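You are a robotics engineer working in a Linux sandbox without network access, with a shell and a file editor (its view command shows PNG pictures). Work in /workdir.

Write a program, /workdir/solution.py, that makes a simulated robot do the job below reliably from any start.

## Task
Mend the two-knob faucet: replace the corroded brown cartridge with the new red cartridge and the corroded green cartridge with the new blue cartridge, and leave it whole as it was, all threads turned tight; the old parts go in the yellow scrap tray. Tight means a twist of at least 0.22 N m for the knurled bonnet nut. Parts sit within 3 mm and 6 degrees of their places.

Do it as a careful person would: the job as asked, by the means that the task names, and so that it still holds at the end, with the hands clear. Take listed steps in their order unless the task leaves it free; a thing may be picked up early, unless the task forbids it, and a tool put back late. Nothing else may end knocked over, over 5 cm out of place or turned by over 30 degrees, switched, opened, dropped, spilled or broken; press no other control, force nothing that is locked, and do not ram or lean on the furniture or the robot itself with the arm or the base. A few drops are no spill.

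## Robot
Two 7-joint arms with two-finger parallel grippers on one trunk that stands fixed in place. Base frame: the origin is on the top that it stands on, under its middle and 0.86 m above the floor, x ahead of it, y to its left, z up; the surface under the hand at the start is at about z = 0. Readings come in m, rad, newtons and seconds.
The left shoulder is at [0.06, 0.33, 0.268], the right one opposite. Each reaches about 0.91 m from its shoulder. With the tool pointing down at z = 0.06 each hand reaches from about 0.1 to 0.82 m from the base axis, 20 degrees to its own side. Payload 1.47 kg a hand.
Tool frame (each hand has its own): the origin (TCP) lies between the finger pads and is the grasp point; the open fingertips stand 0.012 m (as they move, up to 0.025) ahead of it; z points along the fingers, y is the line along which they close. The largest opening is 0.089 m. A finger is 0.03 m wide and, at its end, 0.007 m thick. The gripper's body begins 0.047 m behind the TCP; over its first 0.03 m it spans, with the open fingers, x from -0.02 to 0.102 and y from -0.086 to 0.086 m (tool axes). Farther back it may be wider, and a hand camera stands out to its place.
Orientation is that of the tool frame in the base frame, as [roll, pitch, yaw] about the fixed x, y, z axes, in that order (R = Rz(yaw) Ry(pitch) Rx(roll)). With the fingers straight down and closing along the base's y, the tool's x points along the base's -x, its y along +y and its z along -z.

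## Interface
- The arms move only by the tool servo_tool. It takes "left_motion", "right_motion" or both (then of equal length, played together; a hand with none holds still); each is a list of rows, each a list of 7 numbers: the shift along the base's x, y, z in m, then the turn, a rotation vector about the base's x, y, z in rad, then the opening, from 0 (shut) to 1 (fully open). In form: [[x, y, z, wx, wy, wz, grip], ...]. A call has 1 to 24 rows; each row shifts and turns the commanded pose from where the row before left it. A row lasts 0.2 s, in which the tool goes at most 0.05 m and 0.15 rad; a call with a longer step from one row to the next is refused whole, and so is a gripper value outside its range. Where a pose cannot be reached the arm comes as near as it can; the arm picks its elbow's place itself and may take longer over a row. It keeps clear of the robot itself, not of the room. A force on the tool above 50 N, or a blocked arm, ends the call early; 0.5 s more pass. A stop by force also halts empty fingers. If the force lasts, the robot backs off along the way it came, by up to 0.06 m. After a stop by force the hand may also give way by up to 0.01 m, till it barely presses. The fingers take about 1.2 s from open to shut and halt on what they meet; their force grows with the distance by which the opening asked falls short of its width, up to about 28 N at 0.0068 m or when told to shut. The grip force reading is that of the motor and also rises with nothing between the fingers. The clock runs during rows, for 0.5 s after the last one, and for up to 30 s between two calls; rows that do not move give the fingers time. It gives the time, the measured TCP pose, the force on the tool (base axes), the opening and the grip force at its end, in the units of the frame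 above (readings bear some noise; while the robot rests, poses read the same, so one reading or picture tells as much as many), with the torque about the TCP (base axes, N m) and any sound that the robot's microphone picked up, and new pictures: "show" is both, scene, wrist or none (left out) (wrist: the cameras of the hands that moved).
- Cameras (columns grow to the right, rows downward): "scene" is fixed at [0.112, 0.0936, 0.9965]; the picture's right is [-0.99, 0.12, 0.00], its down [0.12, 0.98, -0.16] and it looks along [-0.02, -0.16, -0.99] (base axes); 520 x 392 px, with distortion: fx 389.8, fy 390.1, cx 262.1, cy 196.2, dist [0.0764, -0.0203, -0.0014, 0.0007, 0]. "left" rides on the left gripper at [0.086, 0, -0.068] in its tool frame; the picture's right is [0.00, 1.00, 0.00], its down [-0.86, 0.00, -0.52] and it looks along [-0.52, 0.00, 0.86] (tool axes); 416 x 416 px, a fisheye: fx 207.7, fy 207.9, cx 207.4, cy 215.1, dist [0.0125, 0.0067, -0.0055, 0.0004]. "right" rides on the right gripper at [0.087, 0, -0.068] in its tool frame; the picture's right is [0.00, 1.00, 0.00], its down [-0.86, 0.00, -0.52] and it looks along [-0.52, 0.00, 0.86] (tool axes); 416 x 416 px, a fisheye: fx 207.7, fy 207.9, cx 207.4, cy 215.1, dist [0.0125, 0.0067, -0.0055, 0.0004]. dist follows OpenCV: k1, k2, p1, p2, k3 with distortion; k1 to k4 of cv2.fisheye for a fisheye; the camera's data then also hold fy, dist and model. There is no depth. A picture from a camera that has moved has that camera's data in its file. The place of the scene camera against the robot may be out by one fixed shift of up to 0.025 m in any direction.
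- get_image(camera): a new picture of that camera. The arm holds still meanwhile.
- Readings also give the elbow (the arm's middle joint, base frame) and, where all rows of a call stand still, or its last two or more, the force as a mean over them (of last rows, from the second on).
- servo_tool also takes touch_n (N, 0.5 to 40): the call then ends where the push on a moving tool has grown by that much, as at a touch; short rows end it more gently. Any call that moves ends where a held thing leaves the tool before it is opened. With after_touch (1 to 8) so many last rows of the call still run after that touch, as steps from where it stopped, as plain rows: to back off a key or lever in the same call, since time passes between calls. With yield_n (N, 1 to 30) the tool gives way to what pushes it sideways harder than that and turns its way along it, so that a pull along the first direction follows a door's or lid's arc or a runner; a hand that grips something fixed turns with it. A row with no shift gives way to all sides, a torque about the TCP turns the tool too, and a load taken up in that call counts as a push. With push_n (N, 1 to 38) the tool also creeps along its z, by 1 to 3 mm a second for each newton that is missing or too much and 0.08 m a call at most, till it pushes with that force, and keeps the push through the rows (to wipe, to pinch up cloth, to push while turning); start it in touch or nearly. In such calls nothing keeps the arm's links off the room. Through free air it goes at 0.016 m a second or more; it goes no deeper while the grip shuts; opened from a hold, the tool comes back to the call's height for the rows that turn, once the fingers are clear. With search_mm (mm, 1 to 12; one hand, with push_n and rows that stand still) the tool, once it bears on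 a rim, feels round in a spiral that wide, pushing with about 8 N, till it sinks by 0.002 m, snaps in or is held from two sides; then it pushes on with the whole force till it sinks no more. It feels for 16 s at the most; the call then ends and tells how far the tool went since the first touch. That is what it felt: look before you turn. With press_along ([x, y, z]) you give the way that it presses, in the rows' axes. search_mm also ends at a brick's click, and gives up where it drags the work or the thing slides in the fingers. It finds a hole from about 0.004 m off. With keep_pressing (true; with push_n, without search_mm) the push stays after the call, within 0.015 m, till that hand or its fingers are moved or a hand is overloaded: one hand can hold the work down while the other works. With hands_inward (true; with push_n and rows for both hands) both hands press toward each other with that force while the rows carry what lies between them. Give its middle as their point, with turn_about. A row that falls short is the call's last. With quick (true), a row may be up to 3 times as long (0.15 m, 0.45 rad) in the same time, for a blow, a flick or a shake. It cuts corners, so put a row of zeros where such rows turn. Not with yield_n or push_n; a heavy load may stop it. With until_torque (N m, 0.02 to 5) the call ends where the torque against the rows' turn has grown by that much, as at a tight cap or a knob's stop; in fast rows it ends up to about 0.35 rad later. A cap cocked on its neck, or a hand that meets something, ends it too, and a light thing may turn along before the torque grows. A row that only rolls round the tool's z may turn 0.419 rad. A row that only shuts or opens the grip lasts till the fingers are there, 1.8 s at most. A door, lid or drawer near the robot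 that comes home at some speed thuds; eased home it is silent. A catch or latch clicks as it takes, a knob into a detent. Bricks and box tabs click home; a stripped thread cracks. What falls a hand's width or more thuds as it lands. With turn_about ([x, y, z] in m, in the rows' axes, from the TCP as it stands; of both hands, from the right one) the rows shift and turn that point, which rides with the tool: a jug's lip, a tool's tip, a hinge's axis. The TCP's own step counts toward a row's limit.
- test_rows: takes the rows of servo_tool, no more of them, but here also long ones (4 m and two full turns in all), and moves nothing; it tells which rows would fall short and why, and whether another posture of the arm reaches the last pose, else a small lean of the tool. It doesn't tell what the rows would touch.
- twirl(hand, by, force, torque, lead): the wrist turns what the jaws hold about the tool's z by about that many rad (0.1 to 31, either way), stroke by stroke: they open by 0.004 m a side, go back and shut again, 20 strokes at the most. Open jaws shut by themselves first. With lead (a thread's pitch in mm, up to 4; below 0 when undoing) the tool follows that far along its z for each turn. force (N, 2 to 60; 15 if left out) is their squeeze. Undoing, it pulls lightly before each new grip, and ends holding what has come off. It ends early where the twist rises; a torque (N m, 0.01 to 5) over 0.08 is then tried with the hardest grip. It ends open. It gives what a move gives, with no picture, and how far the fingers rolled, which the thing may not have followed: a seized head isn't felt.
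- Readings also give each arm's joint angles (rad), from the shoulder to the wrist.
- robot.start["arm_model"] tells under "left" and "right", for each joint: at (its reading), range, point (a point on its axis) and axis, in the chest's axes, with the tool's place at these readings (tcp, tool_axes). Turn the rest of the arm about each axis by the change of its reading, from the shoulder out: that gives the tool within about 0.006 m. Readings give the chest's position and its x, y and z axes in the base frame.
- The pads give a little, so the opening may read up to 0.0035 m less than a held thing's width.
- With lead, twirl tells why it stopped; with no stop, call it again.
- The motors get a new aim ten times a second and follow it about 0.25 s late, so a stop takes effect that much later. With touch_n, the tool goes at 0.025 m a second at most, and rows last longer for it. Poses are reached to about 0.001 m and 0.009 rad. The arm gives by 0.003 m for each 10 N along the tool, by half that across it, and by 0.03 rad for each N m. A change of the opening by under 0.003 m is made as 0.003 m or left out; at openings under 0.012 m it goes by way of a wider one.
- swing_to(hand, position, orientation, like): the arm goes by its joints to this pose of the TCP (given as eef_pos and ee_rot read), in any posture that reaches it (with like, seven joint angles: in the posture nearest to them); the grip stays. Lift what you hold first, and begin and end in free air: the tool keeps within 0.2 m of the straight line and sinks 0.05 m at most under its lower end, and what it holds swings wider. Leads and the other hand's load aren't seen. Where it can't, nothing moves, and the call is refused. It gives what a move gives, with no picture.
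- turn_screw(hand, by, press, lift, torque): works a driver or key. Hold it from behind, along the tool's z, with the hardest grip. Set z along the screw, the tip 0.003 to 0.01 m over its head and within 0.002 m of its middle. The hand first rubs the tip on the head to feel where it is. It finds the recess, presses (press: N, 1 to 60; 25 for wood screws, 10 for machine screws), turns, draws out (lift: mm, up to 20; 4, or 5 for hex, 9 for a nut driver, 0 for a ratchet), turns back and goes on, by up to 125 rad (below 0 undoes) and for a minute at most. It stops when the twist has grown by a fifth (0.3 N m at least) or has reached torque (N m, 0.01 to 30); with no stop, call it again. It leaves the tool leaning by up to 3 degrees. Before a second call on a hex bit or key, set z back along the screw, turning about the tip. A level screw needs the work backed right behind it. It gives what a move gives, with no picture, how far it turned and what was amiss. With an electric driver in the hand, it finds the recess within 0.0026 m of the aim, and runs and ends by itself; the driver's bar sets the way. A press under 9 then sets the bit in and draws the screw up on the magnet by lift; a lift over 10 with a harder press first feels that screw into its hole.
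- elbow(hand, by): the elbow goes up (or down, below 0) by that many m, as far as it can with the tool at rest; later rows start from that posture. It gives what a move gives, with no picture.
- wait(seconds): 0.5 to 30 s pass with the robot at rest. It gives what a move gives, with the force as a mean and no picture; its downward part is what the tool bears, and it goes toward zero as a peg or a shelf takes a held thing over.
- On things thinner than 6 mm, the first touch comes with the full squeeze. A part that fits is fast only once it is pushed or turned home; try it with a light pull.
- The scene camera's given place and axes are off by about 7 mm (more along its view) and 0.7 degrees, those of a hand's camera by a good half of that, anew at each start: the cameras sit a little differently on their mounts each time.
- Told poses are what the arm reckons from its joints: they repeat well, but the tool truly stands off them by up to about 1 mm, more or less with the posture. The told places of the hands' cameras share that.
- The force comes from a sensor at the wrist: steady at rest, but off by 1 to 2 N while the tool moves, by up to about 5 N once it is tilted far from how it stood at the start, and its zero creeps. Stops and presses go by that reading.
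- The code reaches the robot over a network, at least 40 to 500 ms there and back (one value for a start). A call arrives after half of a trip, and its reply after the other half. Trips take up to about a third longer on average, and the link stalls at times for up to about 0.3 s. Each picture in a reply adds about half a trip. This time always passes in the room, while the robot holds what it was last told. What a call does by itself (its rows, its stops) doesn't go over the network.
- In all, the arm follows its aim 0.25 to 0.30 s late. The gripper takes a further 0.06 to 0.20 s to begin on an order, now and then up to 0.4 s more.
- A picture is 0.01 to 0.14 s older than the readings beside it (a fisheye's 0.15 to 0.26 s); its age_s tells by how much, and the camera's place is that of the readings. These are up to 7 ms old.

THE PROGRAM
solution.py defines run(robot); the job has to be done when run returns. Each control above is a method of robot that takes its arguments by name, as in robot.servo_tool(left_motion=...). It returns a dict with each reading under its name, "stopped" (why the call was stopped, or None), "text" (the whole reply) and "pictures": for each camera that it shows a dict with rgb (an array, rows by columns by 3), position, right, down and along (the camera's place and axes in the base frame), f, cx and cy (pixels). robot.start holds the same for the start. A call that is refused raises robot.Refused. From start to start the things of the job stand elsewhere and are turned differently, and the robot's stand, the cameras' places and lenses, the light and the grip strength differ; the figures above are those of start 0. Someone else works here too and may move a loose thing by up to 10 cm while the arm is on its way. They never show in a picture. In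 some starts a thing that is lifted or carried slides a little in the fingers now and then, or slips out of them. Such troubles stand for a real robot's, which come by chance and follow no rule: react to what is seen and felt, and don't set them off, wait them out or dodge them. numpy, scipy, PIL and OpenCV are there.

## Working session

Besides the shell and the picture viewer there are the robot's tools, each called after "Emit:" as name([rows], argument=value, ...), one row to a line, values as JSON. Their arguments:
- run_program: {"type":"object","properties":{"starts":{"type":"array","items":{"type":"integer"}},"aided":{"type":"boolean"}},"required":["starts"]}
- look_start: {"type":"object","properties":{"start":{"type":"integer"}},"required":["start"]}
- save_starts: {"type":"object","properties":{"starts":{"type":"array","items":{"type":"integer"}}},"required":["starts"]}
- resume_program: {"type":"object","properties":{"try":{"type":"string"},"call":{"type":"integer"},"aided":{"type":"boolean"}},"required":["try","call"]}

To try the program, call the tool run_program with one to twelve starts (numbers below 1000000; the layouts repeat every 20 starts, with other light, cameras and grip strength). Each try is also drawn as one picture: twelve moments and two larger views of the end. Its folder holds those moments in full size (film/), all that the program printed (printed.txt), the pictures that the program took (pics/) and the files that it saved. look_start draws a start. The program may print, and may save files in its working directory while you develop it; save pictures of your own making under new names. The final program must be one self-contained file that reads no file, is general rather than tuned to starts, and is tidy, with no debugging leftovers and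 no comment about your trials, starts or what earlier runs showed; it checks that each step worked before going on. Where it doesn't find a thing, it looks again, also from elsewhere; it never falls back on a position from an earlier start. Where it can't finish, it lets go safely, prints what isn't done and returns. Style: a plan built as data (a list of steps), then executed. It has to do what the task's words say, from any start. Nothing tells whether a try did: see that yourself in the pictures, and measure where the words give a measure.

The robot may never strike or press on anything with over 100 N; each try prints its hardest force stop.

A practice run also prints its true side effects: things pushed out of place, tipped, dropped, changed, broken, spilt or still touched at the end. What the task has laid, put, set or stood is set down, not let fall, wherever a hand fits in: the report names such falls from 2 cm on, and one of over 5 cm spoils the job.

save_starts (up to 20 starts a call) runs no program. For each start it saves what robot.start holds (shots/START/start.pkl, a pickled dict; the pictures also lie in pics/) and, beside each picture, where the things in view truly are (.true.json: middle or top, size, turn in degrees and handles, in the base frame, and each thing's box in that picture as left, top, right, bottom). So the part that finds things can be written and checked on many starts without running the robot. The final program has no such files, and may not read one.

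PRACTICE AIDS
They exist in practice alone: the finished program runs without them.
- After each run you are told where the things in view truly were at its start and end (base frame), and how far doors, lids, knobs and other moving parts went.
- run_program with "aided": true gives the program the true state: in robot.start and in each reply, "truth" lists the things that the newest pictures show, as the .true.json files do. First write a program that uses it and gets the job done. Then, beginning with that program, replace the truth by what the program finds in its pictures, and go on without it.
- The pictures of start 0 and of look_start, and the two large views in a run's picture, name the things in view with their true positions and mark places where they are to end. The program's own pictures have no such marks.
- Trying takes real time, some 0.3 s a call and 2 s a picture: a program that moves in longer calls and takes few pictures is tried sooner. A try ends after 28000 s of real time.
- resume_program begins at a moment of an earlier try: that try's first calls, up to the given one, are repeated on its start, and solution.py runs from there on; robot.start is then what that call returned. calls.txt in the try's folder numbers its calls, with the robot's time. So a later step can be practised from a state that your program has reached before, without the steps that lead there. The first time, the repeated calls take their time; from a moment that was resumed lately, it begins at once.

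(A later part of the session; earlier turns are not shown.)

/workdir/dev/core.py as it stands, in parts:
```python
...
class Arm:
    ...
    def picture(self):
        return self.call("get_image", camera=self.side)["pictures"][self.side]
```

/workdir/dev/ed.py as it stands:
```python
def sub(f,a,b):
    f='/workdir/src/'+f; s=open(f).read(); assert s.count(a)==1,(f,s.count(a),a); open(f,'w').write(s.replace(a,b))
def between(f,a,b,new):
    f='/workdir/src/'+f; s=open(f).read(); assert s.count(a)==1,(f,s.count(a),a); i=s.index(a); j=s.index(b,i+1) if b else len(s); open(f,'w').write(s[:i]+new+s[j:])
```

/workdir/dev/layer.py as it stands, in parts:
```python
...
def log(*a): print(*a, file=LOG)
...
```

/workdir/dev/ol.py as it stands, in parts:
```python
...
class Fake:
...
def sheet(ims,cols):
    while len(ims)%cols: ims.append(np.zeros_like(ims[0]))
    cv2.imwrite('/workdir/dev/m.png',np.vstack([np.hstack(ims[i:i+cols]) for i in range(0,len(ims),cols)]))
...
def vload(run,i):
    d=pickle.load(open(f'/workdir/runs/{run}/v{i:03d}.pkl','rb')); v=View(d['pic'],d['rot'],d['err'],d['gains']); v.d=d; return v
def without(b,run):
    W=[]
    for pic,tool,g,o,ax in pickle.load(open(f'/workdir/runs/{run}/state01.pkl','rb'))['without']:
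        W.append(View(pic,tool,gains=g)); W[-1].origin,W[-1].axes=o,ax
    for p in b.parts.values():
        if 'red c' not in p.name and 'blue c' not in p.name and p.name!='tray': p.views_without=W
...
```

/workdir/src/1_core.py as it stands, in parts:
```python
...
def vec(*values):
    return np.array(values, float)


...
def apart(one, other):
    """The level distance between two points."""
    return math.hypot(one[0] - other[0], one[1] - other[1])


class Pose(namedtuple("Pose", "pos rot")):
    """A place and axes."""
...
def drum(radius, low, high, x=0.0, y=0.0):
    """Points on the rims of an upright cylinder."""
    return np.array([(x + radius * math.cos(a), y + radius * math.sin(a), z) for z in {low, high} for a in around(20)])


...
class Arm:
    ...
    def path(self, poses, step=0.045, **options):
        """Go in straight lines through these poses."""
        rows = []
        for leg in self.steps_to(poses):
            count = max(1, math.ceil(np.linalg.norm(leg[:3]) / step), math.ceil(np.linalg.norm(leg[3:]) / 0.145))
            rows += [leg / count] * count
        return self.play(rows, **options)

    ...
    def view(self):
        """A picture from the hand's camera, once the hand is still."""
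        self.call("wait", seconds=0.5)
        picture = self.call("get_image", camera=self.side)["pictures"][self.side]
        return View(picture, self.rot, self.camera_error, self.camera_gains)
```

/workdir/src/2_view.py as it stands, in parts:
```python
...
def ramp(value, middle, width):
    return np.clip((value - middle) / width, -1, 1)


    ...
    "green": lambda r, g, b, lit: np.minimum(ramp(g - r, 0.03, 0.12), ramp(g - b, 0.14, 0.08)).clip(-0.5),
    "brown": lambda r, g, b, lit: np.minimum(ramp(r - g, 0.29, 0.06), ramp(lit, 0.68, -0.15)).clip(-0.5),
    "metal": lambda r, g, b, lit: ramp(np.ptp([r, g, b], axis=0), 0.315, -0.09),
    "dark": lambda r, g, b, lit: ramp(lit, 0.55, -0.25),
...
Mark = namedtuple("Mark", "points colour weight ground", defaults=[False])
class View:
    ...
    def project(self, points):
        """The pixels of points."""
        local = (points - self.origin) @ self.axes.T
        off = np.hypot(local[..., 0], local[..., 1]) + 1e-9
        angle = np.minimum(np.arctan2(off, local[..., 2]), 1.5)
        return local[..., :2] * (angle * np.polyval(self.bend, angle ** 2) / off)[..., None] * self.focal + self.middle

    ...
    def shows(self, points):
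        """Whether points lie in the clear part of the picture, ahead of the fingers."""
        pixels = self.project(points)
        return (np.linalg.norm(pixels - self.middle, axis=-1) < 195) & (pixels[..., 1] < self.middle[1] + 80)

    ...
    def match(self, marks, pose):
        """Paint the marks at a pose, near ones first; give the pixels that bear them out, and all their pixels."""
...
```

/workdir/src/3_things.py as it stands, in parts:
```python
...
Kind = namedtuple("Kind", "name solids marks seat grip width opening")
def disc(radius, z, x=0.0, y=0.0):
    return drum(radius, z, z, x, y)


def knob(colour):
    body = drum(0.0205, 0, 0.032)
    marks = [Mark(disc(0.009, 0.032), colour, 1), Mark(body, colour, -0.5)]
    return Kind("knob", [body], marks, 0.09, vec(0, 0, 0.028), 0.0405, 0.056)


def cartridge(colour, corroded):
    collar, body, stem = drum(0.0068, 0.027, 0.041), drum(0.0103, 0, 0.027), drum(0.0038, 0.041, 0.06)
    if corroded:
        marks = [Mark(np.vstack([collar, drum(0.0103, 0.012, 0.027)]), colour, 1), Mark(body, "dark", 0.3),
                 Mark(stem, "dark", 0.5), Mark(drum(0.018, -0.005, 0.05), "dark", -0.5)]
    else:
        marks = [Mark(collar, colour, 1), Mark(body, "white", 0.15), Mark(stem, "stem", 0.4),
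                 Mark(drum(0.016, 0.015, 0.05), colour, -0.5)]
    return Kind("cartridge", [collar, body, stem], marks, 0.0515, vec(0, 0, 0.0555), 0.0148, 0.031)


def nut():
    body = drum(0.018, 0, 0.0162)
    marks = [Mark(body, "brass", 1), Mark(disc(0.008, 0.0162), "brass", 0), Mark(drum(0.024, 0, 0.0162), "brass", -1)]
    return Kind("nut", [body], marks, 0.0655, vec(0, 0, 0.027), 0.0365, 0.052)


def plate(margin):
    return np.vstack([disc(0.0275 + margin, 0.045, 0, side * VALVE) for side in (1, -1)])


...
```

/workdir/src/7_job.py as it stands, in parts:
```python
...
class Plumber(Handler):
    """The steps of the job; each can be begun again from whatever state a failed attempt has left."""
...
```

Emit:
run_program(starts=[47,50,62,63], aided=true)

```text
start 47: the program ran to its end; ended at 2851 s after 2172 calls; force stops 0; side effects: fc old hot was dropped, not set down; picture: runs/034_start47/film.png
truly, at the start (base frame, m): new red cartridge middle [0.1, -0.076, 0.01], turned 86.0 degrees; new blue cartridge middle [0.372, -0.193, 0.026], turned 107.0 degrees; chrome spout cover middle [0.251, -0.08, 0.096], turned -90.0 degrees; red faucet knob middle [0.285, -0.029, 0.106], turned -90.0 degrees; blue faucet knob middle [0.285, -0.131, 0.106], turned -90.0 degrees; scrap top [0.295, 0.128, 0.016], turned -90.0 degrees; brush washer key middle [0.41, -0.22, 0.038], slid to -0.0 (shut 0.0, open 0.003); brush washer middle [0.463, -0.24, 0.073], turned -90.0 degrees; shaker cradle middle [0.455, -0.052, 0.049], turned to -0.0 degrees (shut 0.0, open 8.0); rechargeable battery middle [0.486, -0.096, 0.058], turned 0.0 degrees; shaker start key middle [0.41, -0.035, 0.035], slid to -0.0 (shut 0.0, open 0.003); brush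 washer plug middle [0.676, 0.06, 0.192], turned -90.0 degrees; toothbrush dock plug middle [0.676, -0.34, 0.192], turned -90.0 degrees; faucet body middle [0.285, -0.08, 0.045], turned -90.0 degrees; charger switch middle [0.465, 0.14, 0.027], turned to -0.0 degrees (shut 0.0, open 50.0); battery charger plug middle [0.676, 0.12, 0.192], turned -90.0 degrees
truly, at the end (base frame, m): 
truly, parts that move: brush washer key slides from 0 (shut) to 3 (open) mm: -0 at the start, -0 to -0 on the way, -0 at the end; shaker cradle turns from 0 (shut) to 8 (open) degrees: -0 at the start, -0 to -0 on the way, -0 at the end; shaker start key slides from 0 (shut) to 3 (open) mm: -0 at the start, -0 to -0 on the way, -0 at the end; charger switch turns from 0 (shut) to 50 (open) degrees: -0 at the start, -0 to -0 on the way, -0 at the end; flosser switch turns from 0 (shut) to 50 (open) degrees: -0 at the start, -0 to -0 on the way, -0 at the end; nail lamp timer key slides from 0 (shut) to 3 (open) mm: -0 at the start, -0 to -0 on the way, -0 at the end; wax warmer lid turns from 0 (shut) to 105 (open) degrees: -0 at the start, -0 to -0 on the way, -0 at the end; wax warmer dial turns from 0 (shut) to 200 (open) degrees: 0 at the start, 0 to 0 on the way, 0 at the end
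DROP red knob from [-0.07   0.086  0.085] None -> (array([-0.073,  0.084,  0.028]), 0)
  regained red knob in 41 s [ 0.204 -0.018  0.028] tilt 0 ERR [3.1 2.7 0. ] ttilt 0 tyaw -151.0
DROP red nut from [-0.     0.051  0.128] seat -> (array([-0.001, -0.052,  0.075]), 0)
regain red nut: the jaws did not close on the red nut
  regained red nut in 80 s [ 0.307 -0.323  0.021] tilt 0 ERR [-1.1  0.1 -0.5] ttilt 180 tyaw -150.0
DROP brown cartridge from [-0.019  0.074  0.088] None -> (array([-0.005,  0.145,  0.022]), 90)
regain brown cartridge: the brown cartridge is not found
regain brown cartridge: the brown cartridge is not found
regain brown cartridge: the brown cartridge is not found
FAILED ('regain', 'brown cartridge')
DROP red cartridge from [-0.021  0.026  0.088] None -> (array([-0.021,  0.025,  0.074]), 0)
  regained red cartridge in 47 s [0.291 0.041 0.042] tilt 0 ERR [-0.4  0.8  0. ] ttilt 0 tyaw 73.0
DROP blue knob from [-0.    -0.051  0.126] seat -> (array([-0.   , -0.05 ,  0.107]), 0)
  regained blue knob in 94 s [0.181 0.079 0.028] tilt 0 ERR [-0.5 -0.3  0. ] ttilt 0 tyaw -56.0
DROP red nut from [0.    0.05  0.127] seat -> None
regain red nut: the jaws did not close on the red nut
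regain red nut: the red nut is not found
regain red nut: the red nut is not found
FAILED ('regain', 'red nut')
DROP red knob from [-0.056  0.057  0.088] None -> None
regain red knob: the red knob is not found
regain red knob: the red knob is not found
regain red knob: the red knob is not found
FAILED ('regain', 'red knob')
DROP blue knob from [-0.001 -0.051  0.126] seat -> None
  regained blue knob in 93 s [0.185 0.039 0.028] tilt 0

start 50: the program ran to its end; ended at 2185 s after 1593 calls; force stops 0; side effects: none; picture: runs/034_start50/film.png
truly, at the start (base frame, m): new red cartridge middle [0.185, 0.026, 0.03], turned -158.0 degrees; new blue cartridge middle [0.297, 0.001, 0.042], turned -91.0 degrees; chrome spout cover middle [0.301, 0.12, 0.096], turned -90.0 degrees; red faucet knob middle [0.335, 0.171, 0.106], turned -90.0 degrees; blue faucet knob middle [0.335, 0.069, 0.106], turned -90.0 degrees; scrap top [0.345, 0.328, 0.016], turned -90.0 degrees; brush washer key middle [0.46, -0.02, 0.038], slid to -0.0 (shut 0.0, open 0.003); rechargeable battery middle [0.536, 0.104, 0.058], turned 0.0 degrees; brush washer middle [0.513, -0.04, 0.073], turned -90.0 degrees; shaker cradle middle [0.505, 0.148, 0.049], turned to -0.0 degrees (shut 0.0, open 8.0); toothbrush dock plug middle [0.726, -0.14, 0.192], turned -90.0 degrees; faucet body middle [0.335, 0.12, 0.045], turned -90.0 degrees; shaker start key middle [0.46, 0.165, 0.035], slid to -0.0 (shut 0.0, open 0.003); polish shaker middle [0.498, 0.14, 0.03], turned -90.0 degrees; yellow scrap tray middle [0.345, 0.328, 0.023], turned -90.0 degrees; water flosser plug middle [0.726, -0.2, 0.192], turned -90.0 degrees
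truly, at the end (base frame, m): new red cartridge middle [0.285, 0.123, 0.042], turned -157.0 degrees; new blue cartridge middle [0.321, -0.04, 0.042], turned -61.0 degrees; chrome spout cover middle [0.101, -0.102, 0.052], turned -90.0 degrees; knurled bonnet nut middle [0.271, 0.161, 0.021], turned 55.0 degrees; knurled bonnet nut middle [0.336, 0.069, 0.075], turned -90.0 degrees; red faucet knob middle [0.414, -0.079, 0.02], turned 85.0 degrees; blue faucet knob middle [0.415, -0.038, 0.023], turned -50.0 degrees; corroded brown cartridge middle [0.344, 0.002, 0.022], turned -133.0 degrees; corroded green cartridge middle [0.335, 0.069, 0.082], turned -90.0 degrees; scrap top [0.345, 0.329, 0.016], turned -90.0 degrees; gel nail swatch middle [0.272, 0.58, 0.004], turned 0.0 degrees; gel nail swatch middle [0.272, 0.52, 0.004], turned 0.0 degrees; gel nail swatch middle [0.272, 0.46, 0.004], turned 0.0 degrees; filling jug middle [0.307, 0.779, 0.063], turned 100.0 degrees; nail lamp timer key middle [0.498, 0.538, 0.086], slid to -0.0 (shut 0.0, open 0.003); beaker middle [0.26, -0.37, 0.043], turned 0.0 degrees
truly, parts that move: brush washer key slides from 0 (shut) to 3 (open) mm: -0 at the start, -0 to -0 on the way, -0 at the end; shaker cradle turns from 0 (shut) to 8 (open) degrees: -0 at the start, -0 to -0 on the way, 0 at the end; shaker start key slides from 0 (shut) to 3 (open) mm: -0 at the start, -0 to -0 on the way, -0 at the end; charger switch turns from 0 (shut) to 50 (open) degrees: -0 at the start, -0 to -0 on the way, -0 at the end; nail lamp timer key slides from 0 (shut) to 3 (open) mm: -0 at the start, -0 to -0 on the way, -0 at the end; wax warmer dial turns from 0 (shut) to 200 (open) degrees: 0 at the start, 0 to 0 on the way, 0 at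 the end; flosser switch turns from 0 (shut) to 50 (open) degrees: -0 at the start, -0 to -0 on the way, -0 at the end
DROP red knob from [ 0.014 -0.058  0.124] None -> (array([ 0.077, -0.195,  0.02 ]), 87)
regain red knob: the red knob is not found
regain red knob: the red knob is not found
regain red knob: the red knob is not found
FAILED ('regain', 'red knob')
DROP red nut from [-0.071 -0.037  0.076] None -> (array([-0.07 , -0.037,  0.021]), 0)
  regained red nut in 47 s [0.241 0.047 0.021] tilt 0 ERR [ 0.9 -0.6 -0.5] ttilt 0 tyaw 44.0
DROP brown cartridge from [-0.03  -0.096  0.094] None -> (array([ 0.006, -0.119,  0.022]), 90)
regain brown cartridge: the brown cartridge is not found
regain brown cartridge: the brown cartridge is not found
regain brown cartridge: the brown cartridge is not found
FAILED ('regain', 'brown cartridge')
DROP red cartridge from [-0.051  0.004  0.076] None -> (array([-0.051,  0.004,  0.042]), 0)
regain red cartridge: no hand gets at the red cartridge
regain red cartridge: no hand gets at the red cartridge
regain red cartridge: no hand gets at the red cartridge
FAILED ('regain', 'red cartridge')
DROP blue knob from [ 0.002 -0.088  0.124] None -> (array([ 0.078, -0.158,  0.023]), 56)
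regain blue knob: no hand gets at the blue knob
regain blue knob: no hand gets at the blue knob
regain blue knob: no hand gets at the blue knob
FAILED ('regain', 'blue knob')
DROP red nut from [-0.     0.052  0.126] seat -> (array([-0.   , -0.05 ,  0.075]), 0)
regain red nut: the jaws did not close on the red nut
  regained red nut in 73 s [ 0.329 -0.04   0.021] tilt 0 ERR [ 7.1  1.1 -9.5] ttilt 90 tyaw 76.0
DROP red nut from [-0.002  0.016  0.123] None -> (array([-0.001, -0.05 ,  0.075]), 0)
regain red nut: no hand gets at the red nut
regain red nut: no hand gets at the red nut
regain red nut: no hand gets at the red nut
FAILED ('regain', 'red nut')

start 62: the program ran to its end; ended at 2454 s after 1625 calls; force stops 0; side effects: fc old hot was dropped, not set down; picture: runs/034_start62/film.png
truly, at the start (base frame, m): new red cartridge middle [0.223, -0.198, 0.042], turned 151.0 degrees; new blue cartridge middle [0.13, -0.163, 0.03], turned 102.0 degrees; chrome spout cover middle [0.251, 0.07, 0.096], turned -90.0 degrees; red faucet knob middle [0.285, 0.121, 0.106], turned -90.0 degrees; blue faucet knob middle [0.285, 0.019, 0.106], turned -90.0 degrees; scrap top [0.259, 0.217, 0.016], turned -7.0 degrees; battery charger plug middle [0.676, 0.27, 0.192], turned -90.0 degrees; nail lamp timer key middle [0.448, 0.488, 0.086], slid to -0.0 (shut 0.0, open 0.003); charger switch middle [0.465, 0.29, 0.027], turned to -0.0 degrees (shut 0.0, open 50.0); brush washer plug middle [0.676, 0.21, 0.192], turned -90.0 degrees; nail lamp middle [0.433, 0.46, 0.042], turned -90.0 degrees; battery charger middle [0.493, 0.25, 0.024], turned -90.0 degrees; battery charger cord middle [0.632, 0.263, 0.059]; brush washer key middle [0.41,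 -0.07, 0.038], slid to -0.0 (shut 0.0, open 0.003); brush washer middle [0.463, -0.09, 0.073], turned -90.0 degrees; rechargeable battery middle [0.486, 0.054, 0.058], turned 0.0 degrees
truly, at the end (base frame, m): new red cartridge middle [0.214, 0.094, 0.022], turned 125.0 degrees; new blue cartridge middle [0.13, -0.163, 0.03], turned 102.0 degrees; chrome spout cover middle [0.278, -0.237, 0.052], turned 180.0 degrees; knurled bonnet nut middle [0.208, 0.116, 0.03], turned 40.0 degrees; knurled bonnet nut middle [0.287, 0.018, 0.075], turned -90.0 degrees; red faucet knob middle [0.192, 0.0, 0.028], turned 60.0 degrees; blue faucet knob middle [0.29, -0.042, 0.028], turned 109.0 degrees; corroded brown cartridge middle [0.218, -0.023, 0.022], turned -55.0 degrees; corroded green cartridge middle [0.287, 0.019, 0.082], turned -90.0 degrees; scrap top [0.26, 0.217, 0.016], turned -7.0 degrees; nail lamp timer key middle [0.448, 0.488, 0.086], slid to -0.0 (shut 0.0, open 0.003); gel nail swatch middle [0.222, 0.53, 0.004], turned 0.0 degrees; flosser wand middle [0.421, -0.44, 0.126], turned -90.0 degrees; beaker middle [0.21, -0.42, 0.043], turned 0.0 degrees; gel nail swatch middle [0.222, 0.47, 0.004], turned 0.0 degrees; gel nail swatch middle [0.222, 0.41, 0.004], turned 0.0 degrees
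truly, parts that move: nail lamp timer key slides from 0 (shut) to 3 (open) mm: -0 at the start, -0 to -0 on the way, -0 at the end; charger switch turns from 0 (shut) to 50 (open) degrees: -0 at the start, -0 to -0 on the way, -0 at the end; brush washer key slides from 0 (shut) to 3 (open) mm: -0 at the start, -0 to -0 on the way, -0 at the end; shaker cradle turns from 0 (shut) to 8 (open) degrees: -0 at the start, -0 to -0 on the way, -0 at the end; wax warmer lid turns from 0 (shut) to 105 (open) degrees: -0 at the start, -0 to -0 on the way, -0 at the end; wax warmer dial turns from 0 (shut) to 200 (open) degrees: 0 at the start, 0 to 0 on the way, 0 at the end; shaker start key slides from 0 (shut) to 3 (open) mm: -0 at the start, -0 to -0 on the way, -0 at the end; flosser switch turns from 0 (shut) to 50 (open) degrees: -0 at the start, -0 to -0 on the way, -0 at the end
DROP red knob from [-0.061 -0.029  0.082] None -> (array([-0.061, -0.028,  0.028]), 0)
  regained red knob in 52 s [ 0.192 -0.002  0.028] tilt 0 ERR [ 0.4 -1.8  0. ] ttilt 0 tyaw 60.0
DROP red nut from [-0.01   0.015  0.124] None -> (array([-0.002, -0.05 ,  0.075]), 0)
regain red nut: the red nut is not found
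regain red nut: the red nut is not found
regain red nut: the red nut is not found
FAILED ('regain', 'red nut')
DROP brown cartridge from [-0.021 -0.06   0.124] None -> (array([-0.068, -0.092,  0.022]), 90)
regain brown cartridge: the brown cartridge is not found
regain brown cartridge: the brown cartridge is not found
regain brown cartridge: the brown cartridge is not found
FAILED ('regain', 'brown cartridge')
DROP red cartridge from [-0.014 -0.019  0.124] None -> (array([-0.074,  0.026,  0.022]), 90)
regain red cartridge: the fingers met something on their way round the red cartridge
regain red cartridge: the fingers met something on their way round the red cartridge
regain red cartridge: the fingers met something on their way round the red cartridge
FAILED ('regain', 'red cartridge')
withdraw : the right hand did not get through: stopped in row 15 (right hand): the arm was blocked (arm near the robot's body); the commanded pose is now the measured one
DROP blue knob from [ 0.    -0.052  0.125] seat -> (array([ 0.003, -0.11 ,  0.028]), 180)
regain blue knob: the jaws did not close on the blue knob
regain blue knob: the blue knob is not found
regain blue knob: the blue knob is not found
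FAILED ('regain', 'blue knob')
drop red knob: the fingers met something on their way round the red knob
drop red knob: the fingers met something on their way round the red knob
drop red knob: the fingers met something on their way round the red knob
FAILED ('drop', 'red knob')

start 63: the program ran to its end; ended at 1020 s after 689 calls; force stops 0; side effects: none; picture: runs/034_start63/film.png
truly, at the start (base frame, m): new red cartridge middle [0.378, -0.005, 0.042], turned 17.0 degrees; new blue cartridge middle [0.183, 0.038, 0.03], turned 153.0 degrees; chrome spout cover middle [0.301, 0.12, 0.096], turned -90.0 degrees; red faucet knob middle [0.335, 0.171, 0.106], turned -90.0 degrees; blue faucet knob middle [0.335, 0.069, 0.106], turned -90.0 degrees; scrap top [0.345, 0.328, 0.016], turned -90.0 degrees; nail lamp timer key middle [0.498, 0.538, 0.086], slid to -0.0 (shut 0.0, open 0.003); yellow scrap tray middle [0.345, 0.328, 0.023], turned -90.0 degrees; charger switch middle [0.515, 0.34, 0.027], turned to -0.0 degrees (shut 0.0, open 50.0); brush washer key middle [0.46, -0.02, 0.038], slid to -0.0 (shut 0.0, open 0.003); nail lamp middle [0.483, 0.51, 0.042], turned -90.0 degrees; gel nail swatch middle [0.272, 0.46, 0.004], turned 0.0 degrees; brush washer middle [0.513, -0.04, 0.073], turned -90.0 degrees; faucet body middle [0.335, 0.12, 0.045], turned -90.0 degrees; battery charger middle [0.543, 0.3, 0.024], turned -90.0 degrees; rechargeable battery middle [0.536, 0.104, 0.058], turned 0.0 degrees
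truly, at the end (base frame, m): new red cartridge middle [0.379, -0.005, 0.042], turned 17.0 degrees; new blue cartridge middle [0.183, 0.038, 0.03], turned 153.0 degrees; chrome spout cover middle [0.102, -0.099, 0.052], turned -90.0 degrees; knurled bonnet nut middle [0.301, -0.019, 0.021], turned 170.0 degrees; knurled bonnet nut middle [0.336, 0.068, 0.075], turned -90.0 degrees; red faucet knob middle [0.242, 0.02, 0.028], turned 0.0 degrees; blue faucet knob middle [0.329, -0.081, 0.028], turned -90.0 degrees; corroded brown cartridge middle [0.261, 0.071, 0.042], turned -60.0 degrees; corroded green cartridge middle [0.336, 0.069, 0.082], turned -90.0 degrees; scrap top [0.346, 0.328, 0.016], turned -90.0 degrees; flosser wand middle [0.471, -0.39, 0.126], turned -90.0 degrees; flosser switch middle [0.492, -0.335, 0.038], turned to -0.0 degrees (shut 0.0, open 50.0); brush washer key middle [0.46, -0.02, 0.038], slid to -0.0 (shut 0.0, open 0.003); brush washer middle [0.513, -0.04, 0.073], turned -90.0 degrees; water flosser middle [0.551, -0.36, 0.088], turned -90.0 degrees; toothbrush dock middle [0.59, -0.2, 0.021], turned -90.0 degrees
truly, parts that move: nail lamp timer key slides from 0 (shut) to 3 (open) mm: -0 at the start, -0 to -0 on the way, -0 at the end; charger switch turns from 0 (shut) to 50 (open) degrees: -0 at the start, -0 to -0 on the way, -0 at the end; brush washer key slides from 0 (shut) to 3 (open) mm: -0 at the start, -0 to -0 on the way, -0 at the end; shaker start key slides from 0 (shut) to 3 (open) mm: -0 at the start, -0 to -0 on the way, -0 at the end; shaker cradle turns from 0 (shut) to 8 (open) degrees: -0 at the start, -0 to -0 on the way, -0 at the end; wax warmer dial turns from 0 (shut) to 200 (open) degrees: 0 at the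 start, 0 to 0 on the way, 0 at the end; wax warmer lid turns from 0 (shut) to 105 (open) degrees: -0 at the start, -0 to -0 on the way, -0 at the end; flosser switch turns from 0 (shut) to 50 (open) degrees: -0 at the start, -0 to -0 on the way, -0 at the end
unseat brown cartridge: the brown cartridge is not found
unseat brown cartridge: the brown cartridge is not found
unseat brown cartridge: the brown cartridge is not found
FAILED ('unseat', 'brown cartridge')
```

```bash
cd /workdir && cat >> dev/ol.py <<'EOF'
TN = {'cover': 'chrome spout cover', 'tray': 'yellow scrap tray', 'red knob': 'red faucet knob', 'blue knob': 'blue faucet knob',
      'red nut': 'knurled bonnet nut', 'blue nut': 'knurled bonnet nut', 'red cartridge': 'new red cartridge', 'blue cartridge': 'new blue cartridge',
      'brown cartridge': 'corroded brown cartridge', 'green cartridge': 'corroded green cartridge'}
import re
def steps(run):
    out=[]
    for l in open(f'/workdir/runs/{run}/log.txt'):
        if l.startswith('====='): out.append((eval(l[6:l.index(' calls')]),[]))
        m=re.match(r'\s*view (\d+)',l)
        if m: out[-1][1].append(int(m.group(1)))
    return out
def crop(view,point,half=30,z=4,text=''):
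    c=view.project(np.array(point,float)); M=np.array([[z,0,-(c[0]-half)*z],[0,z,-(c[1]-half)*z]])
    im=cv2.warpAffine(np.clip(view.picture['rgb']*view.gains,0,255).astype(np.uint8),M,(2*half*z,)*2,flags=cv2.INTER_CUBIC)[:,:,::-1].copy()
    cv2.putText(im,text,(2,12),0,0.45,(255,255,0),1); return im
def truths(v,name): return [t for t in v.d['truth'] or [] if t['name']==TN[name]]
EOF
cat > /tmp/t.py <<'EOF'
exec(open('/workdir/dev/ol.py').read())
ims=[]
for run,act in (('034_start47','regain'),('034_start50','regain'),('034_start62','regain'),('034_start63','unseat')):
    st=[s for s in steps(run) if s[0]==(act,'brown cartridge')][0]
    vs=[vload(run,i) for i in st[1][:24]]
    T=[t for v in vs for t in truths(v,'brown cartridge')][-1]; print(run,T)
    c=np.array(T['centre'])
    near=sorted([v for v in vs if v.shows(c)],key=lambda v:np.linalg.norm(v.origin-c))[:6]
    ims+=[crop(v,c,half=28,z=4,text=run[-2:]+' d%.2f'%np.linalg.norm(v.origin-c)) for v in near]
sheet(ims,6)
EOF
python3 /tmp/t.py
```

```text
034_start47 {'name': 'corroded brown cartridge', 'centre': [0.282, 0.064, 0.022], 'size': [0.02, 0.02, 0.06], 'yaw': -101.0, 'tilt': 90, 'foot_top_z': [0.01, 0.033]}
034_start50 {'name': 'corroded brown cartridge', 'centre': [0.343, 0.0, 0.022], 'size': [0.02, 0.02, 0.06], 'yaw': -130.0, 'tilt': 90, 'foot_top_z': [0.011, 0.033]}
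034_start62 {'name': 'corroded brown cartridge', 'centre': [0.219, -0.023, 0.022], 'size': [0.02, 0.02, 0.06], 'yaw': -55.0, 'tilt': 90, 'foot_top_z': [0.009, 0.035]}
034_start63 {'name': 'corroded brown cartridge', 'centre': [0.261, 0.071, 0.042], 'size': [0.02, 0.02, 0.06], 'yaw': -60.0, 'tilt': 0, 'foot_top_z': [0.012, 0.072]}
```

View /workdir/dev/m.png

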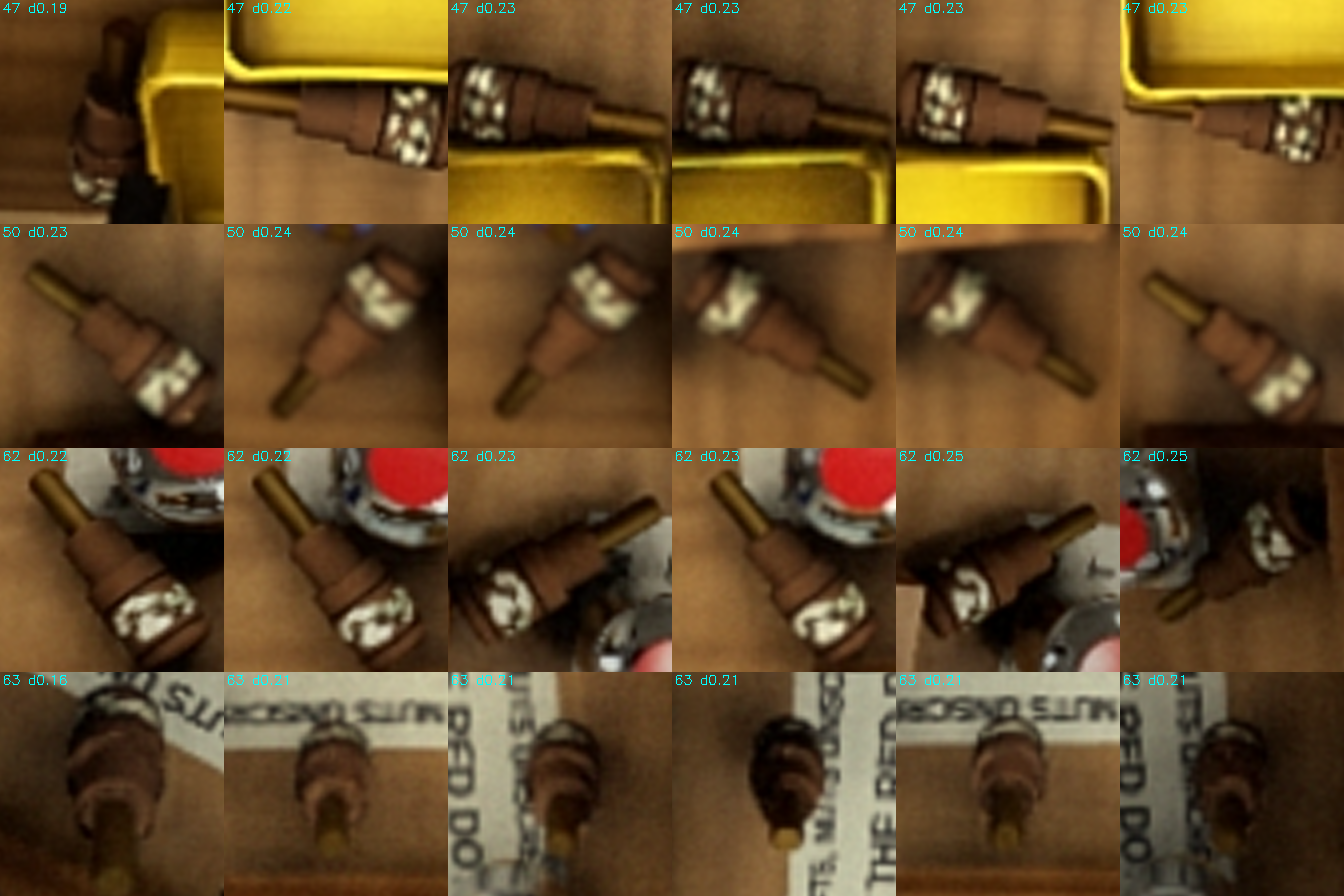

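```bash
cd /workdir && cat > /tmp/t.py <<'EOF'
exec(open('/workdir/dev/ol.py').read())
ims=[]
for run,act in (('034_start47','regain'),('034_start50','regain'),('034_start62','regain'),('034_start63','unseat')):
    st=[s for s in steps(run) if s[0]==(act,'brown cartridge')][0]
    vs=[vload(run,i) for i in st[1][:24]]
    T=[t for v in vs for t in truths(v,'brown cartridge')][-1]
    c=np.array(T['centre'])
    near=sorted([v for v in vs if v.shows(c)],key=lambda v:np.linalg.norm(v.origin-c))
    for v in (near[2],near[-3]):
        rgb=(v.picture['rgb']*v.gains).astype(np.float32); sm=cv2.GaussianBlur(rgb,(0,0),0.8); r,g,b=np.moveaxis(sm,2,0)/(sm.max(2)+10)
        h=r-2*g+b
        ims.append(crop(v,c,half=55,z=2,text=run[-2:]))
        pic=v.picture['rgb']; G=v.gains
        v.picture['rgb']=cv2.applyColorMap(np.clip(128+h*600,0,255).astype(np.uint8),cv2.COLORMAP_JET)[:,:,::-1]; v.gains=np.ones(3)
        ims.append(crop(v,c,half=55,z=2))
        p=np.round(v.project(c)).astype(int); print(run,np.round(h[p[1],p[0]],2),np.round([r[p[1],p[0]],g[p[1],p[0]],b[p[1],p[0]]],2),'median',np.round(np.median(h[p[1]-25:p[1]+25,p[0]-25:p[0]+25]),2))
sheet(ims,4)
EOF
python3 /tmp/t.py
```

```text
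034_start47 0.11 [0.88 0.51 0.24] median -0.02
034_start47 -0.22 [0.94 0.68 0.2 ] median -0.04
034_start50 0.1 [0.92 0.56 0.3 ] median 0.0
034_start50 0.06 [0.89 0.6  0.36] median -0.02
034_start62 0.12 [0.87 0.48 0.22] median 0.0
034_start62 0.09 [0.9  0.57 0.33] median -0.01
034_start63 0.09 [0.88 0.55 0.31] median -0.02
034_start63 0.13 [0.84 0.47 0.24] median -0.0
```

View /workdir/dev/m.png

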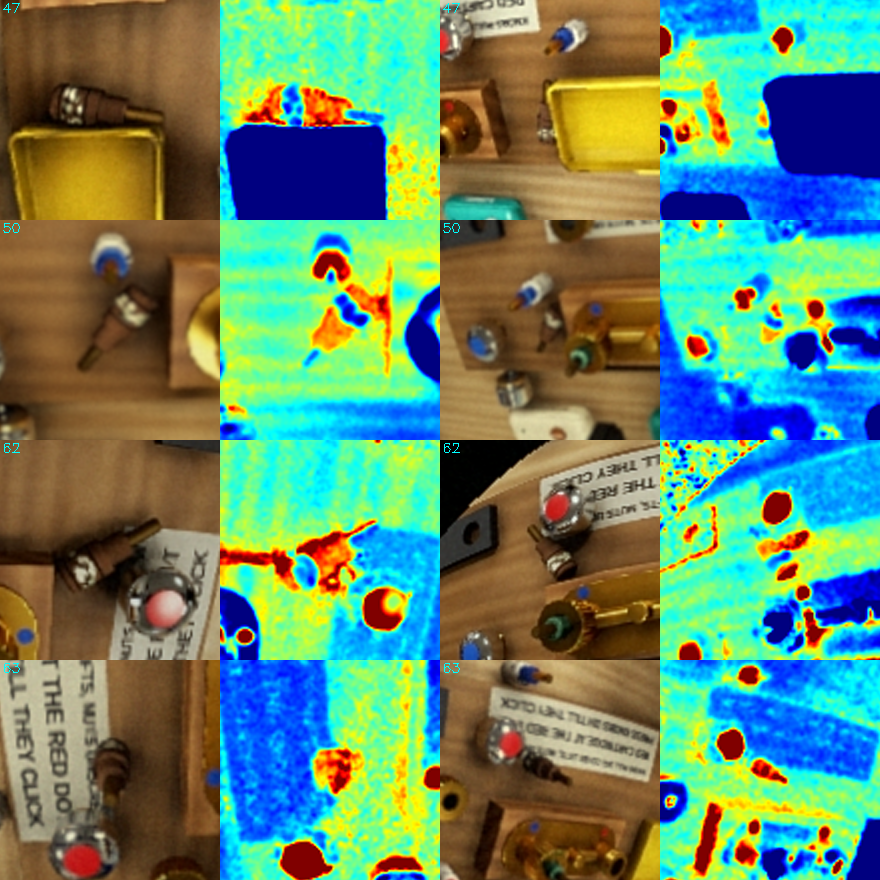

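```bash
cd /workdir && cat > /tmp/t.py <<'EOF'
exec(open('/workdir/dev/ol.py').read())
import collections
found=collections.defaultdict(list)
for run in ('034_start47','034_start50','034_start62'):
    for f in sorted(glob.glob(f'/workdir/runs/{run}/v*.pkl')):
        i=int(f[-7:-4]); v=vload(run,i)
        for t in v.d['truth'] or []:
            if ('knob' in t['name'] or 'nut' in t['name']) and t.get('tilt',0)>20 and v.shows(np.array(t['centre'])):
                found[(run,t['name'],tuple(np.round(t['centre'],2)),round(t['tilt'],-1))].append((np.linalg.norm(v.origin-t['centre']),i,t))
ims=[]
for k,l in found.items():
    if len(l)<4: continue
    l.sort(key=lambda x:x[0]); print(k,len(l),l[0][2])
    seen=[]
    for d,i,t in l:
        v=vload(k[0],i)
        if all(np.linalg.norm(v.origin-o)>0.06 for o in seen) and len(seen)<6:
            seen.append(v.origin); ims.append(crop(v,t['centre'],half=32,z=2.5,text='%s t%d d%.2f'%(k[0][-2:],t['tilt'],d)) if 0 else crop(v,t['centre'],half=28,z=3,text='%s t%d d%.2f'%(k[0][-2:],t['tilt'],d)))
    while len(ims)%6: ims.append(np.zeros_like(ims[0]))
sheet(ims,6)
EOF
python3 /tmp/t.py
```

```text
('034_start47', 'knurled bonnet nut', (0.36, -0.04, 0.02), 150) 10 {'name': 'knurled bonnet nut', 'centre': [0.356, -0.035, 0.016], 'size': [0.038, 0.036, 0.017], 'yaw': 169.0, 'tilt': 152, 'foot_top_z': [-0.001, 0.034]}
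('034_start47', 'knurled bonnet nut', (0.31, -0.32, 0.02), 180) 56 {'name': 'knurled bonnet nut', 'centre': [0.308, -0.323, 0.021], 'size': [0.038, 0.036, 0.017], 'yaw': -150.0, 'tilt': 180, 'foot_top_z': [0.012, 0.029]}
('034_start50', 'red faucet knob', (0.41, -0.08, 0.02), 90) 147 {'name': 'red faucet knob', 'centre': [0.414, -0.075, 0.02], 'size': [0.041, 0.041, 0.032], 'yaw': 76.0, 'tilt': 87, 'foot_top_z': [-0.007, 0.047]}
('034_start50', 'blue faucet knob', (0.42, -0.04, 0.02), 60) 25 {'name': 'blue faucet knob', 'centre': [0.415, -0.038, 0.023], 'size': [0.041, 0.041, 0.032], 'yaw': -50.0, 'tilt': 56, 'foot_top_z': [-0.009, 0.055]}
('034_start50', 'knurled bonnet nut', (0.41, 0.11, 0.02), 90) 10 {'name': 'knurled bonnet nut', 'centre': [0.408, 0.108, 0.018], 'size': [0.038, 0.036, 0.017], 'yaw': 75.0, 'tilt': 90, 'foot_top_z': [-0.008, 0.043]}
('034_start50', 'knurled bonnet nut', (0.27, 0.16, 0.02), 180) 8 {'name': 'knurled bonnet nut', 'centre': [0.271, 0.161, 0.021], 'size': [0.038, 0.036, 0.017], 'yaw': 55.0, 'tilt': 180, 'foot_top_z': [0.012, 0.029]}
('034_start62', 'knurled bonnet nut', (0.21, 0.12, 0.03), 90) 152 {'name': 'knurled bonnet nut', 'centre': [0.208, 0.116, 0.03], 'size': [0.038, 0.036, 0.017], 'yaw': 40.0, 'tilt': 90, 'foot_top_z': [0.007, 0.053]}
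('034_start62', 'blue faucet knob', (0.29, -0.04, 0.03), 180) 39 {'name': 'blue faucet knob', 'centre': [0.29, -0.042, 0.028], 'size': [0.041, 0.041, 0.032], 'yaw': 109.0, 'tilt': 180, 'foot_top_z': [0.012, 0.044]}
```

View /workdir/dev/m.png

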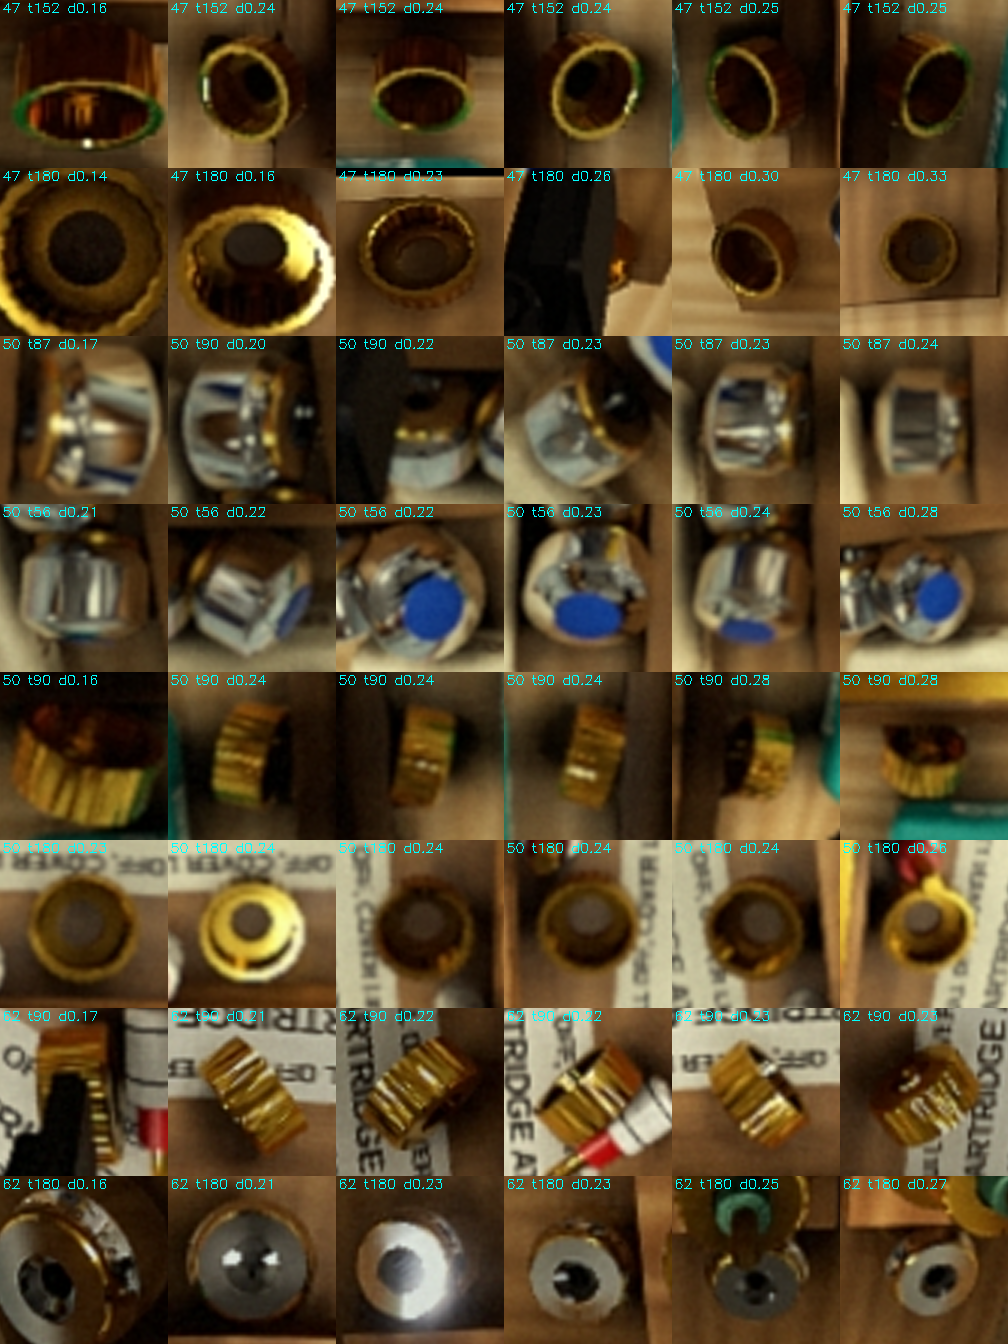

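```bash
cd /workdir && for r in 031_start45 025_start57 025_start40; do echo $r; grep -B7 -A3 -m1 "slipped out" runs/$r/log.txt | cut -c1-190 | grep -v "SLIDE"; grep -A25 -m1 "slipped out" runs/$r/log.txt | grep -m1 "< locate" | cut -c1-150; done
```

```text
031_start45
     #288 r t397  5  [ 0.2877 -0.0709  0.1647] j7 1.57 F [0.3, -0.5, 0.6] Tz 0.04 g 0.022 stopped in row 3 (right hand): the held thing left the tool 
  > park red knob cpu12
     #290 r t403  24  [ 0.262  -0.5311  0.2922] j7 -1.56 F [-0.6, -0.2, 0.0] Tz 0.02 g 0.022  
     #291 r t404  3  [ 0.2596 -0.571   0.299 ] j7 -1.84 F [-0.2, -0.2, -0.3] Tz 0.01 g 0.022  
     #292 l t406 elbow 1 {'hand': 'left', 'by': 0.15550790859836477} [0.2866 0.0727 0.1534] j7 2.26 F [0.0, -0.3, -1.0] Tz 0.01 g 0.0405  
     #294 l t409  7  [0.2893 0.1907 0.0682] j7 1.97 F [-1.0, 1.1, 8.0] Tz -0.01 g 0.0 stopped in row 7 (left hand): the held thing left the tool 
     TROUBLE the red knob slipped out of the fingers
   TROUBLE the red knob slipped out of the fingers
> back_off  cpu12
   #295 l t410  6  [0.2878 0.1909 0.1084] j7 1.97 F [0.0, -0.1, -0.2] Tz -0.01 g 0.0 stopped in row 3 (left hand): the held thing left the tool 
    < locate [0.29  0.17  0.028] tilt 0 ERR [ 1.   1.8 -0. ] ttilt 0 tyaw -103.0
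025_start57
     #239 l t362  10  [0.2743 0.0704 0.1799] j7 0.70 F [-0.3, 0.1, 0.2] Tz -0.01 g 0.0452  
    > lower_around left cover  cpu11
       #240 l t363  1  [0.2744 0.0701 0.18  ] j7 0.70 F [-0.2, 0.1, 0.2] Tz -0.01 g 0.0452  
       #241 l t364  1  [0.2738 0.0709 0.1799] j7 0.71 F [-0.5, 0.1, 0.1] Tz -0.01 g 0.0452  
       #242 l t366  1 {'touch_n': 5} [0.2738 0.0711 0.1347] j7 0.72 F [-0.4, 0.1, 0.1] Tz -0.01 g 0.0452  
     #243 l t368  1  [0.2738 0.0711 0.1348] j7 0.72 F [-0.4, 0.5, 0.5] Tz -0.01 g 0.0208  
   #244 l t370  7  [0.2733 0.0711 0.2007] j7 0.70 F [-0.6, 0.1, -0.1] Tz -0.01 g 0.0 stopped in row 6 (left hand): the held thing left the tool 
   TROUBLE the cover slipped out of the fingers
> back_off  cpu12
   #245 r t371  1  [ 0.3308 -0.4396  0.2996] j7 -1.54 F [0.0, -0.4, 0.1] Tz 0.0 g 0.0344  
> take_off cover cpu12
025_start40
       #193 l t241  1  [ 0.1086 -0.19    0.0772] j7 0.17 F [0.0, -1.2, -1.1] Tz -0.07 g 0.0312  
       #194 l t244  1 {'touch_n': 5} [ 0.1079 -0.1896  0.0314] j7 0.14 F [0.1, -1.6, -1.0] Tz -0.09 g 0.0312  
       #195 l t245  1  [ 0.1085 -0.1893  0.0318] j7 0.13 F [0.2, -1.4, -1.3] Tz -0.08 g 0.0312  
     #196 l t246  1  [ 0.1086 -0.1893  0.0318] j7 0.13 F [0.1, -1.5, -1.3] Tz -0.08 g 0.02  
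     #197 l t247  2  [ 0.1089 -0.1892  0.052 ] j7 0.15 F [0.3, -1.5, -1.3] Tz -0.07 g 0.02  
  > park red cartridge cpu11
     #199 l t250  8  [ 0.2744 -0.1775  0.0685] j7 0.01 F [0.3, -1.8, -1.2] Tz -0.09 g 0.0 stopped in row 8 (left hand): the held thing left the tool 
     TROUBLE the red cartridge slipped out of the fingers
   TROUBLE the red cartridge slipped out of the fingers
> back_off  cpu11
   #200 r t251  1  [ 0.3288 -0.4429  0.3009] j7 -1.84 F [0.1, -0.2, -0.2] Tz 0.01 g 0.0889  
    < locate [ 0.223 -0.164  0.022] tilt 90 ERR [-0.1 -1.1  0.3] ttilt 90 tyaw -134.0
```

```bash
cd /workdir && cp -r src /tmp/src_034 && cat > dev/cases.py <<'EOF'
exec(open('/workdir/dev/ol.py').read())
MID = {'cover': (-0.034, 0, 0.052), 'tray': (0, 0, 0.011), 'knob': (0, 0, 0.016), 'nut': (0, 0, 0.0085), 'cartridge': (0, 0, 0.03)}
def cases(run,kind):
    out=[]; vs=[]; pend=None
    for l in open(f'/workdir/runs/{run}/log.txt'):
        m=re.match(r'\s*view (\d+)',l)
        if m:
            vs.append(int(m.group(1)))
            if pend: out.append((pend,[vs[-1]])); pend=None
        elif '> locate' in l or '< ranked' in l or '< confirm' in l: vs=[]
        elif '> ranked' in l and kind=='ranked' and 2<=len(vs)<=8: out.append((re.search(r'ranked (.*?) +cpu',l).group(1),list(vs)))
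        elif '> confirm' in l and kind=='confirm': pend=re.search(r'confirm \w+ (.*?) +cpu',l).group(1)
    return out
_B={}
def bench(run,v):
    if run not in _B:
        b=Plumber(Fake(int(run.split('start')[-1])))
        try: without(b,run)
        except Exception: pass
        _B[run]=b
    b=_B[run]; b.faucet=Pose(*v.d['faucet'])
    for n,(place,pose) in v.d['parts'].items(): b.parts[n].place,b.parts[n].pose=place,pose and Pose(*pose)
    return b
def truth_for(b,name,vs):
    ts=[t for v in vs for t in truths(v,name)]
    if 'nut' in name:
        o=b.parts['blue nut' if name=='red nut' else 'red nut']
        ts=[t for t in ts if o.pose is None or apart(t['centre'],o.pose.pos)>0.015]
    return ts[-1] if ts else None
def show(part,pose,t):
    m=pose(MID[part.kind.name])
    return 'tilt %.0f err %s'%(math.degrees(pose.tilt), np.round((m-t['centre'])*1000).astype(int) if t else '?')
EOF
cat > /tmp/e2.py <<'EOF'
exec(open('/workdir/dev/ed.py').read())
sub('2_view.py','''    "brown": lambda r, g, b, lit: np.minimum(ramp(r - g, 0.29, 0.06), ramp(lit, 0.68, -0.15)).clip(-0.5),
''','''    "brown": lambda r, g, b, lit: np.minimum(ramp(r - 2 * g + b, 0.045, 0.04), ramp(g - b, 0.09, 0.05)).clip(-0.5),
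    "chrome": lambda r, g, b, lit: ramp(np.ptp([r, g, b], axis=0), 0.3, -0.09).clip(-0.3),
''')
between('3_things.py','def knob(colour):','def plate(margin):','''def knob(colour):
    body = drum(0.0205, 0, 0.032)
    marks = [Mark(disc(0.009, 0.032), colour, 1), Mark(body, "chrome", 0.2), Mark(disc(0.007, 0), "dark", 0.5),
             Mark(drum(0.028, -0.006, 0.038), "chrome", -0.15)]
    return Kind("knob", [body], marks, 0.09, vec(0, 0, 0.028), 0.0405, 0.056)


def cartridge(colour, corroded):
    collar, body, stem = drum(0.0068, 0.027, 0.041), drum(0.0103, 0, 0.027), drum(0.0038, 0.041, 0.06)
    if corroded:
        marks = [Mark(np.vstack([collar, drum(0.0103, 0.019, 0.027)]), colour, 1), Mark(drum(0.0103, 0, 0.005), colour, 0.5),
                 Mark(drum(0.0103, 0.007, 0.018), "white", 0.4), Mark(stem, "stem", 0.3)]
    else:
        marks = [Mark(collar, colour, 1), Mark(body, "white", 0.15), Mark(stem, "stem", 0.4)]
    marks.append(Mark(drum(0.016, 0.015, 0.05), colour, -0.5))
    return Kind("cartridge", [collar, body, stem], marks, 0.0515, vec(0, 0, 0.0555), 0.0148, 0.031)


def nut():
    body = drum(0.018, 0, 0.0162)
    marks = [Mark(body, "brass", 1), Mark(disc(0.008, 0.0162), "brass", 0), Mark(drum(0.024, 0, 0.0162), "brass", -1)]
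    return Kind("nut", [body], marks, 0.0655, vec(0, 0, 0.027), 0.0365, 0.052)


''')
EOF
python3 /tmp/e2.py; cat > /tmp/t.py <<'EOF'
exec(open('/workdir/dev/cases.py').read())
ims=[]
for run in sorted(glob.glob('/workdir/runs/031_*'))[:12]:
    run=os.path.basename(run); k=0
    for name,ids in cases(run,'confirm'):
        if 'nut' in name and k<3:
            v=vload(run,ids[0]); b=bench(run,v); k+=1
            ims.append(crop(v,b.parts[name].pose((0,0,0.008)),half=36,z=2,text=run[-2:]))
for run,name,ids in [('034_start47','red nut',None),('034_start50','red nut',None)]:
    for nm,ids in cases(run,'confirm'):
        v=vload(run,ids[0]); b=bench(run,v); t=truth_for(b,nm,[v])
        if 'nut' in nm and t and t['tilt']>170: ims.append(crop(v,t['centre'],half=36,z=2,text=run[-2:]+' inv'))
sheet(ims,9)
EOF
python3 /tmp/t.py
```

```text
(no output)
```

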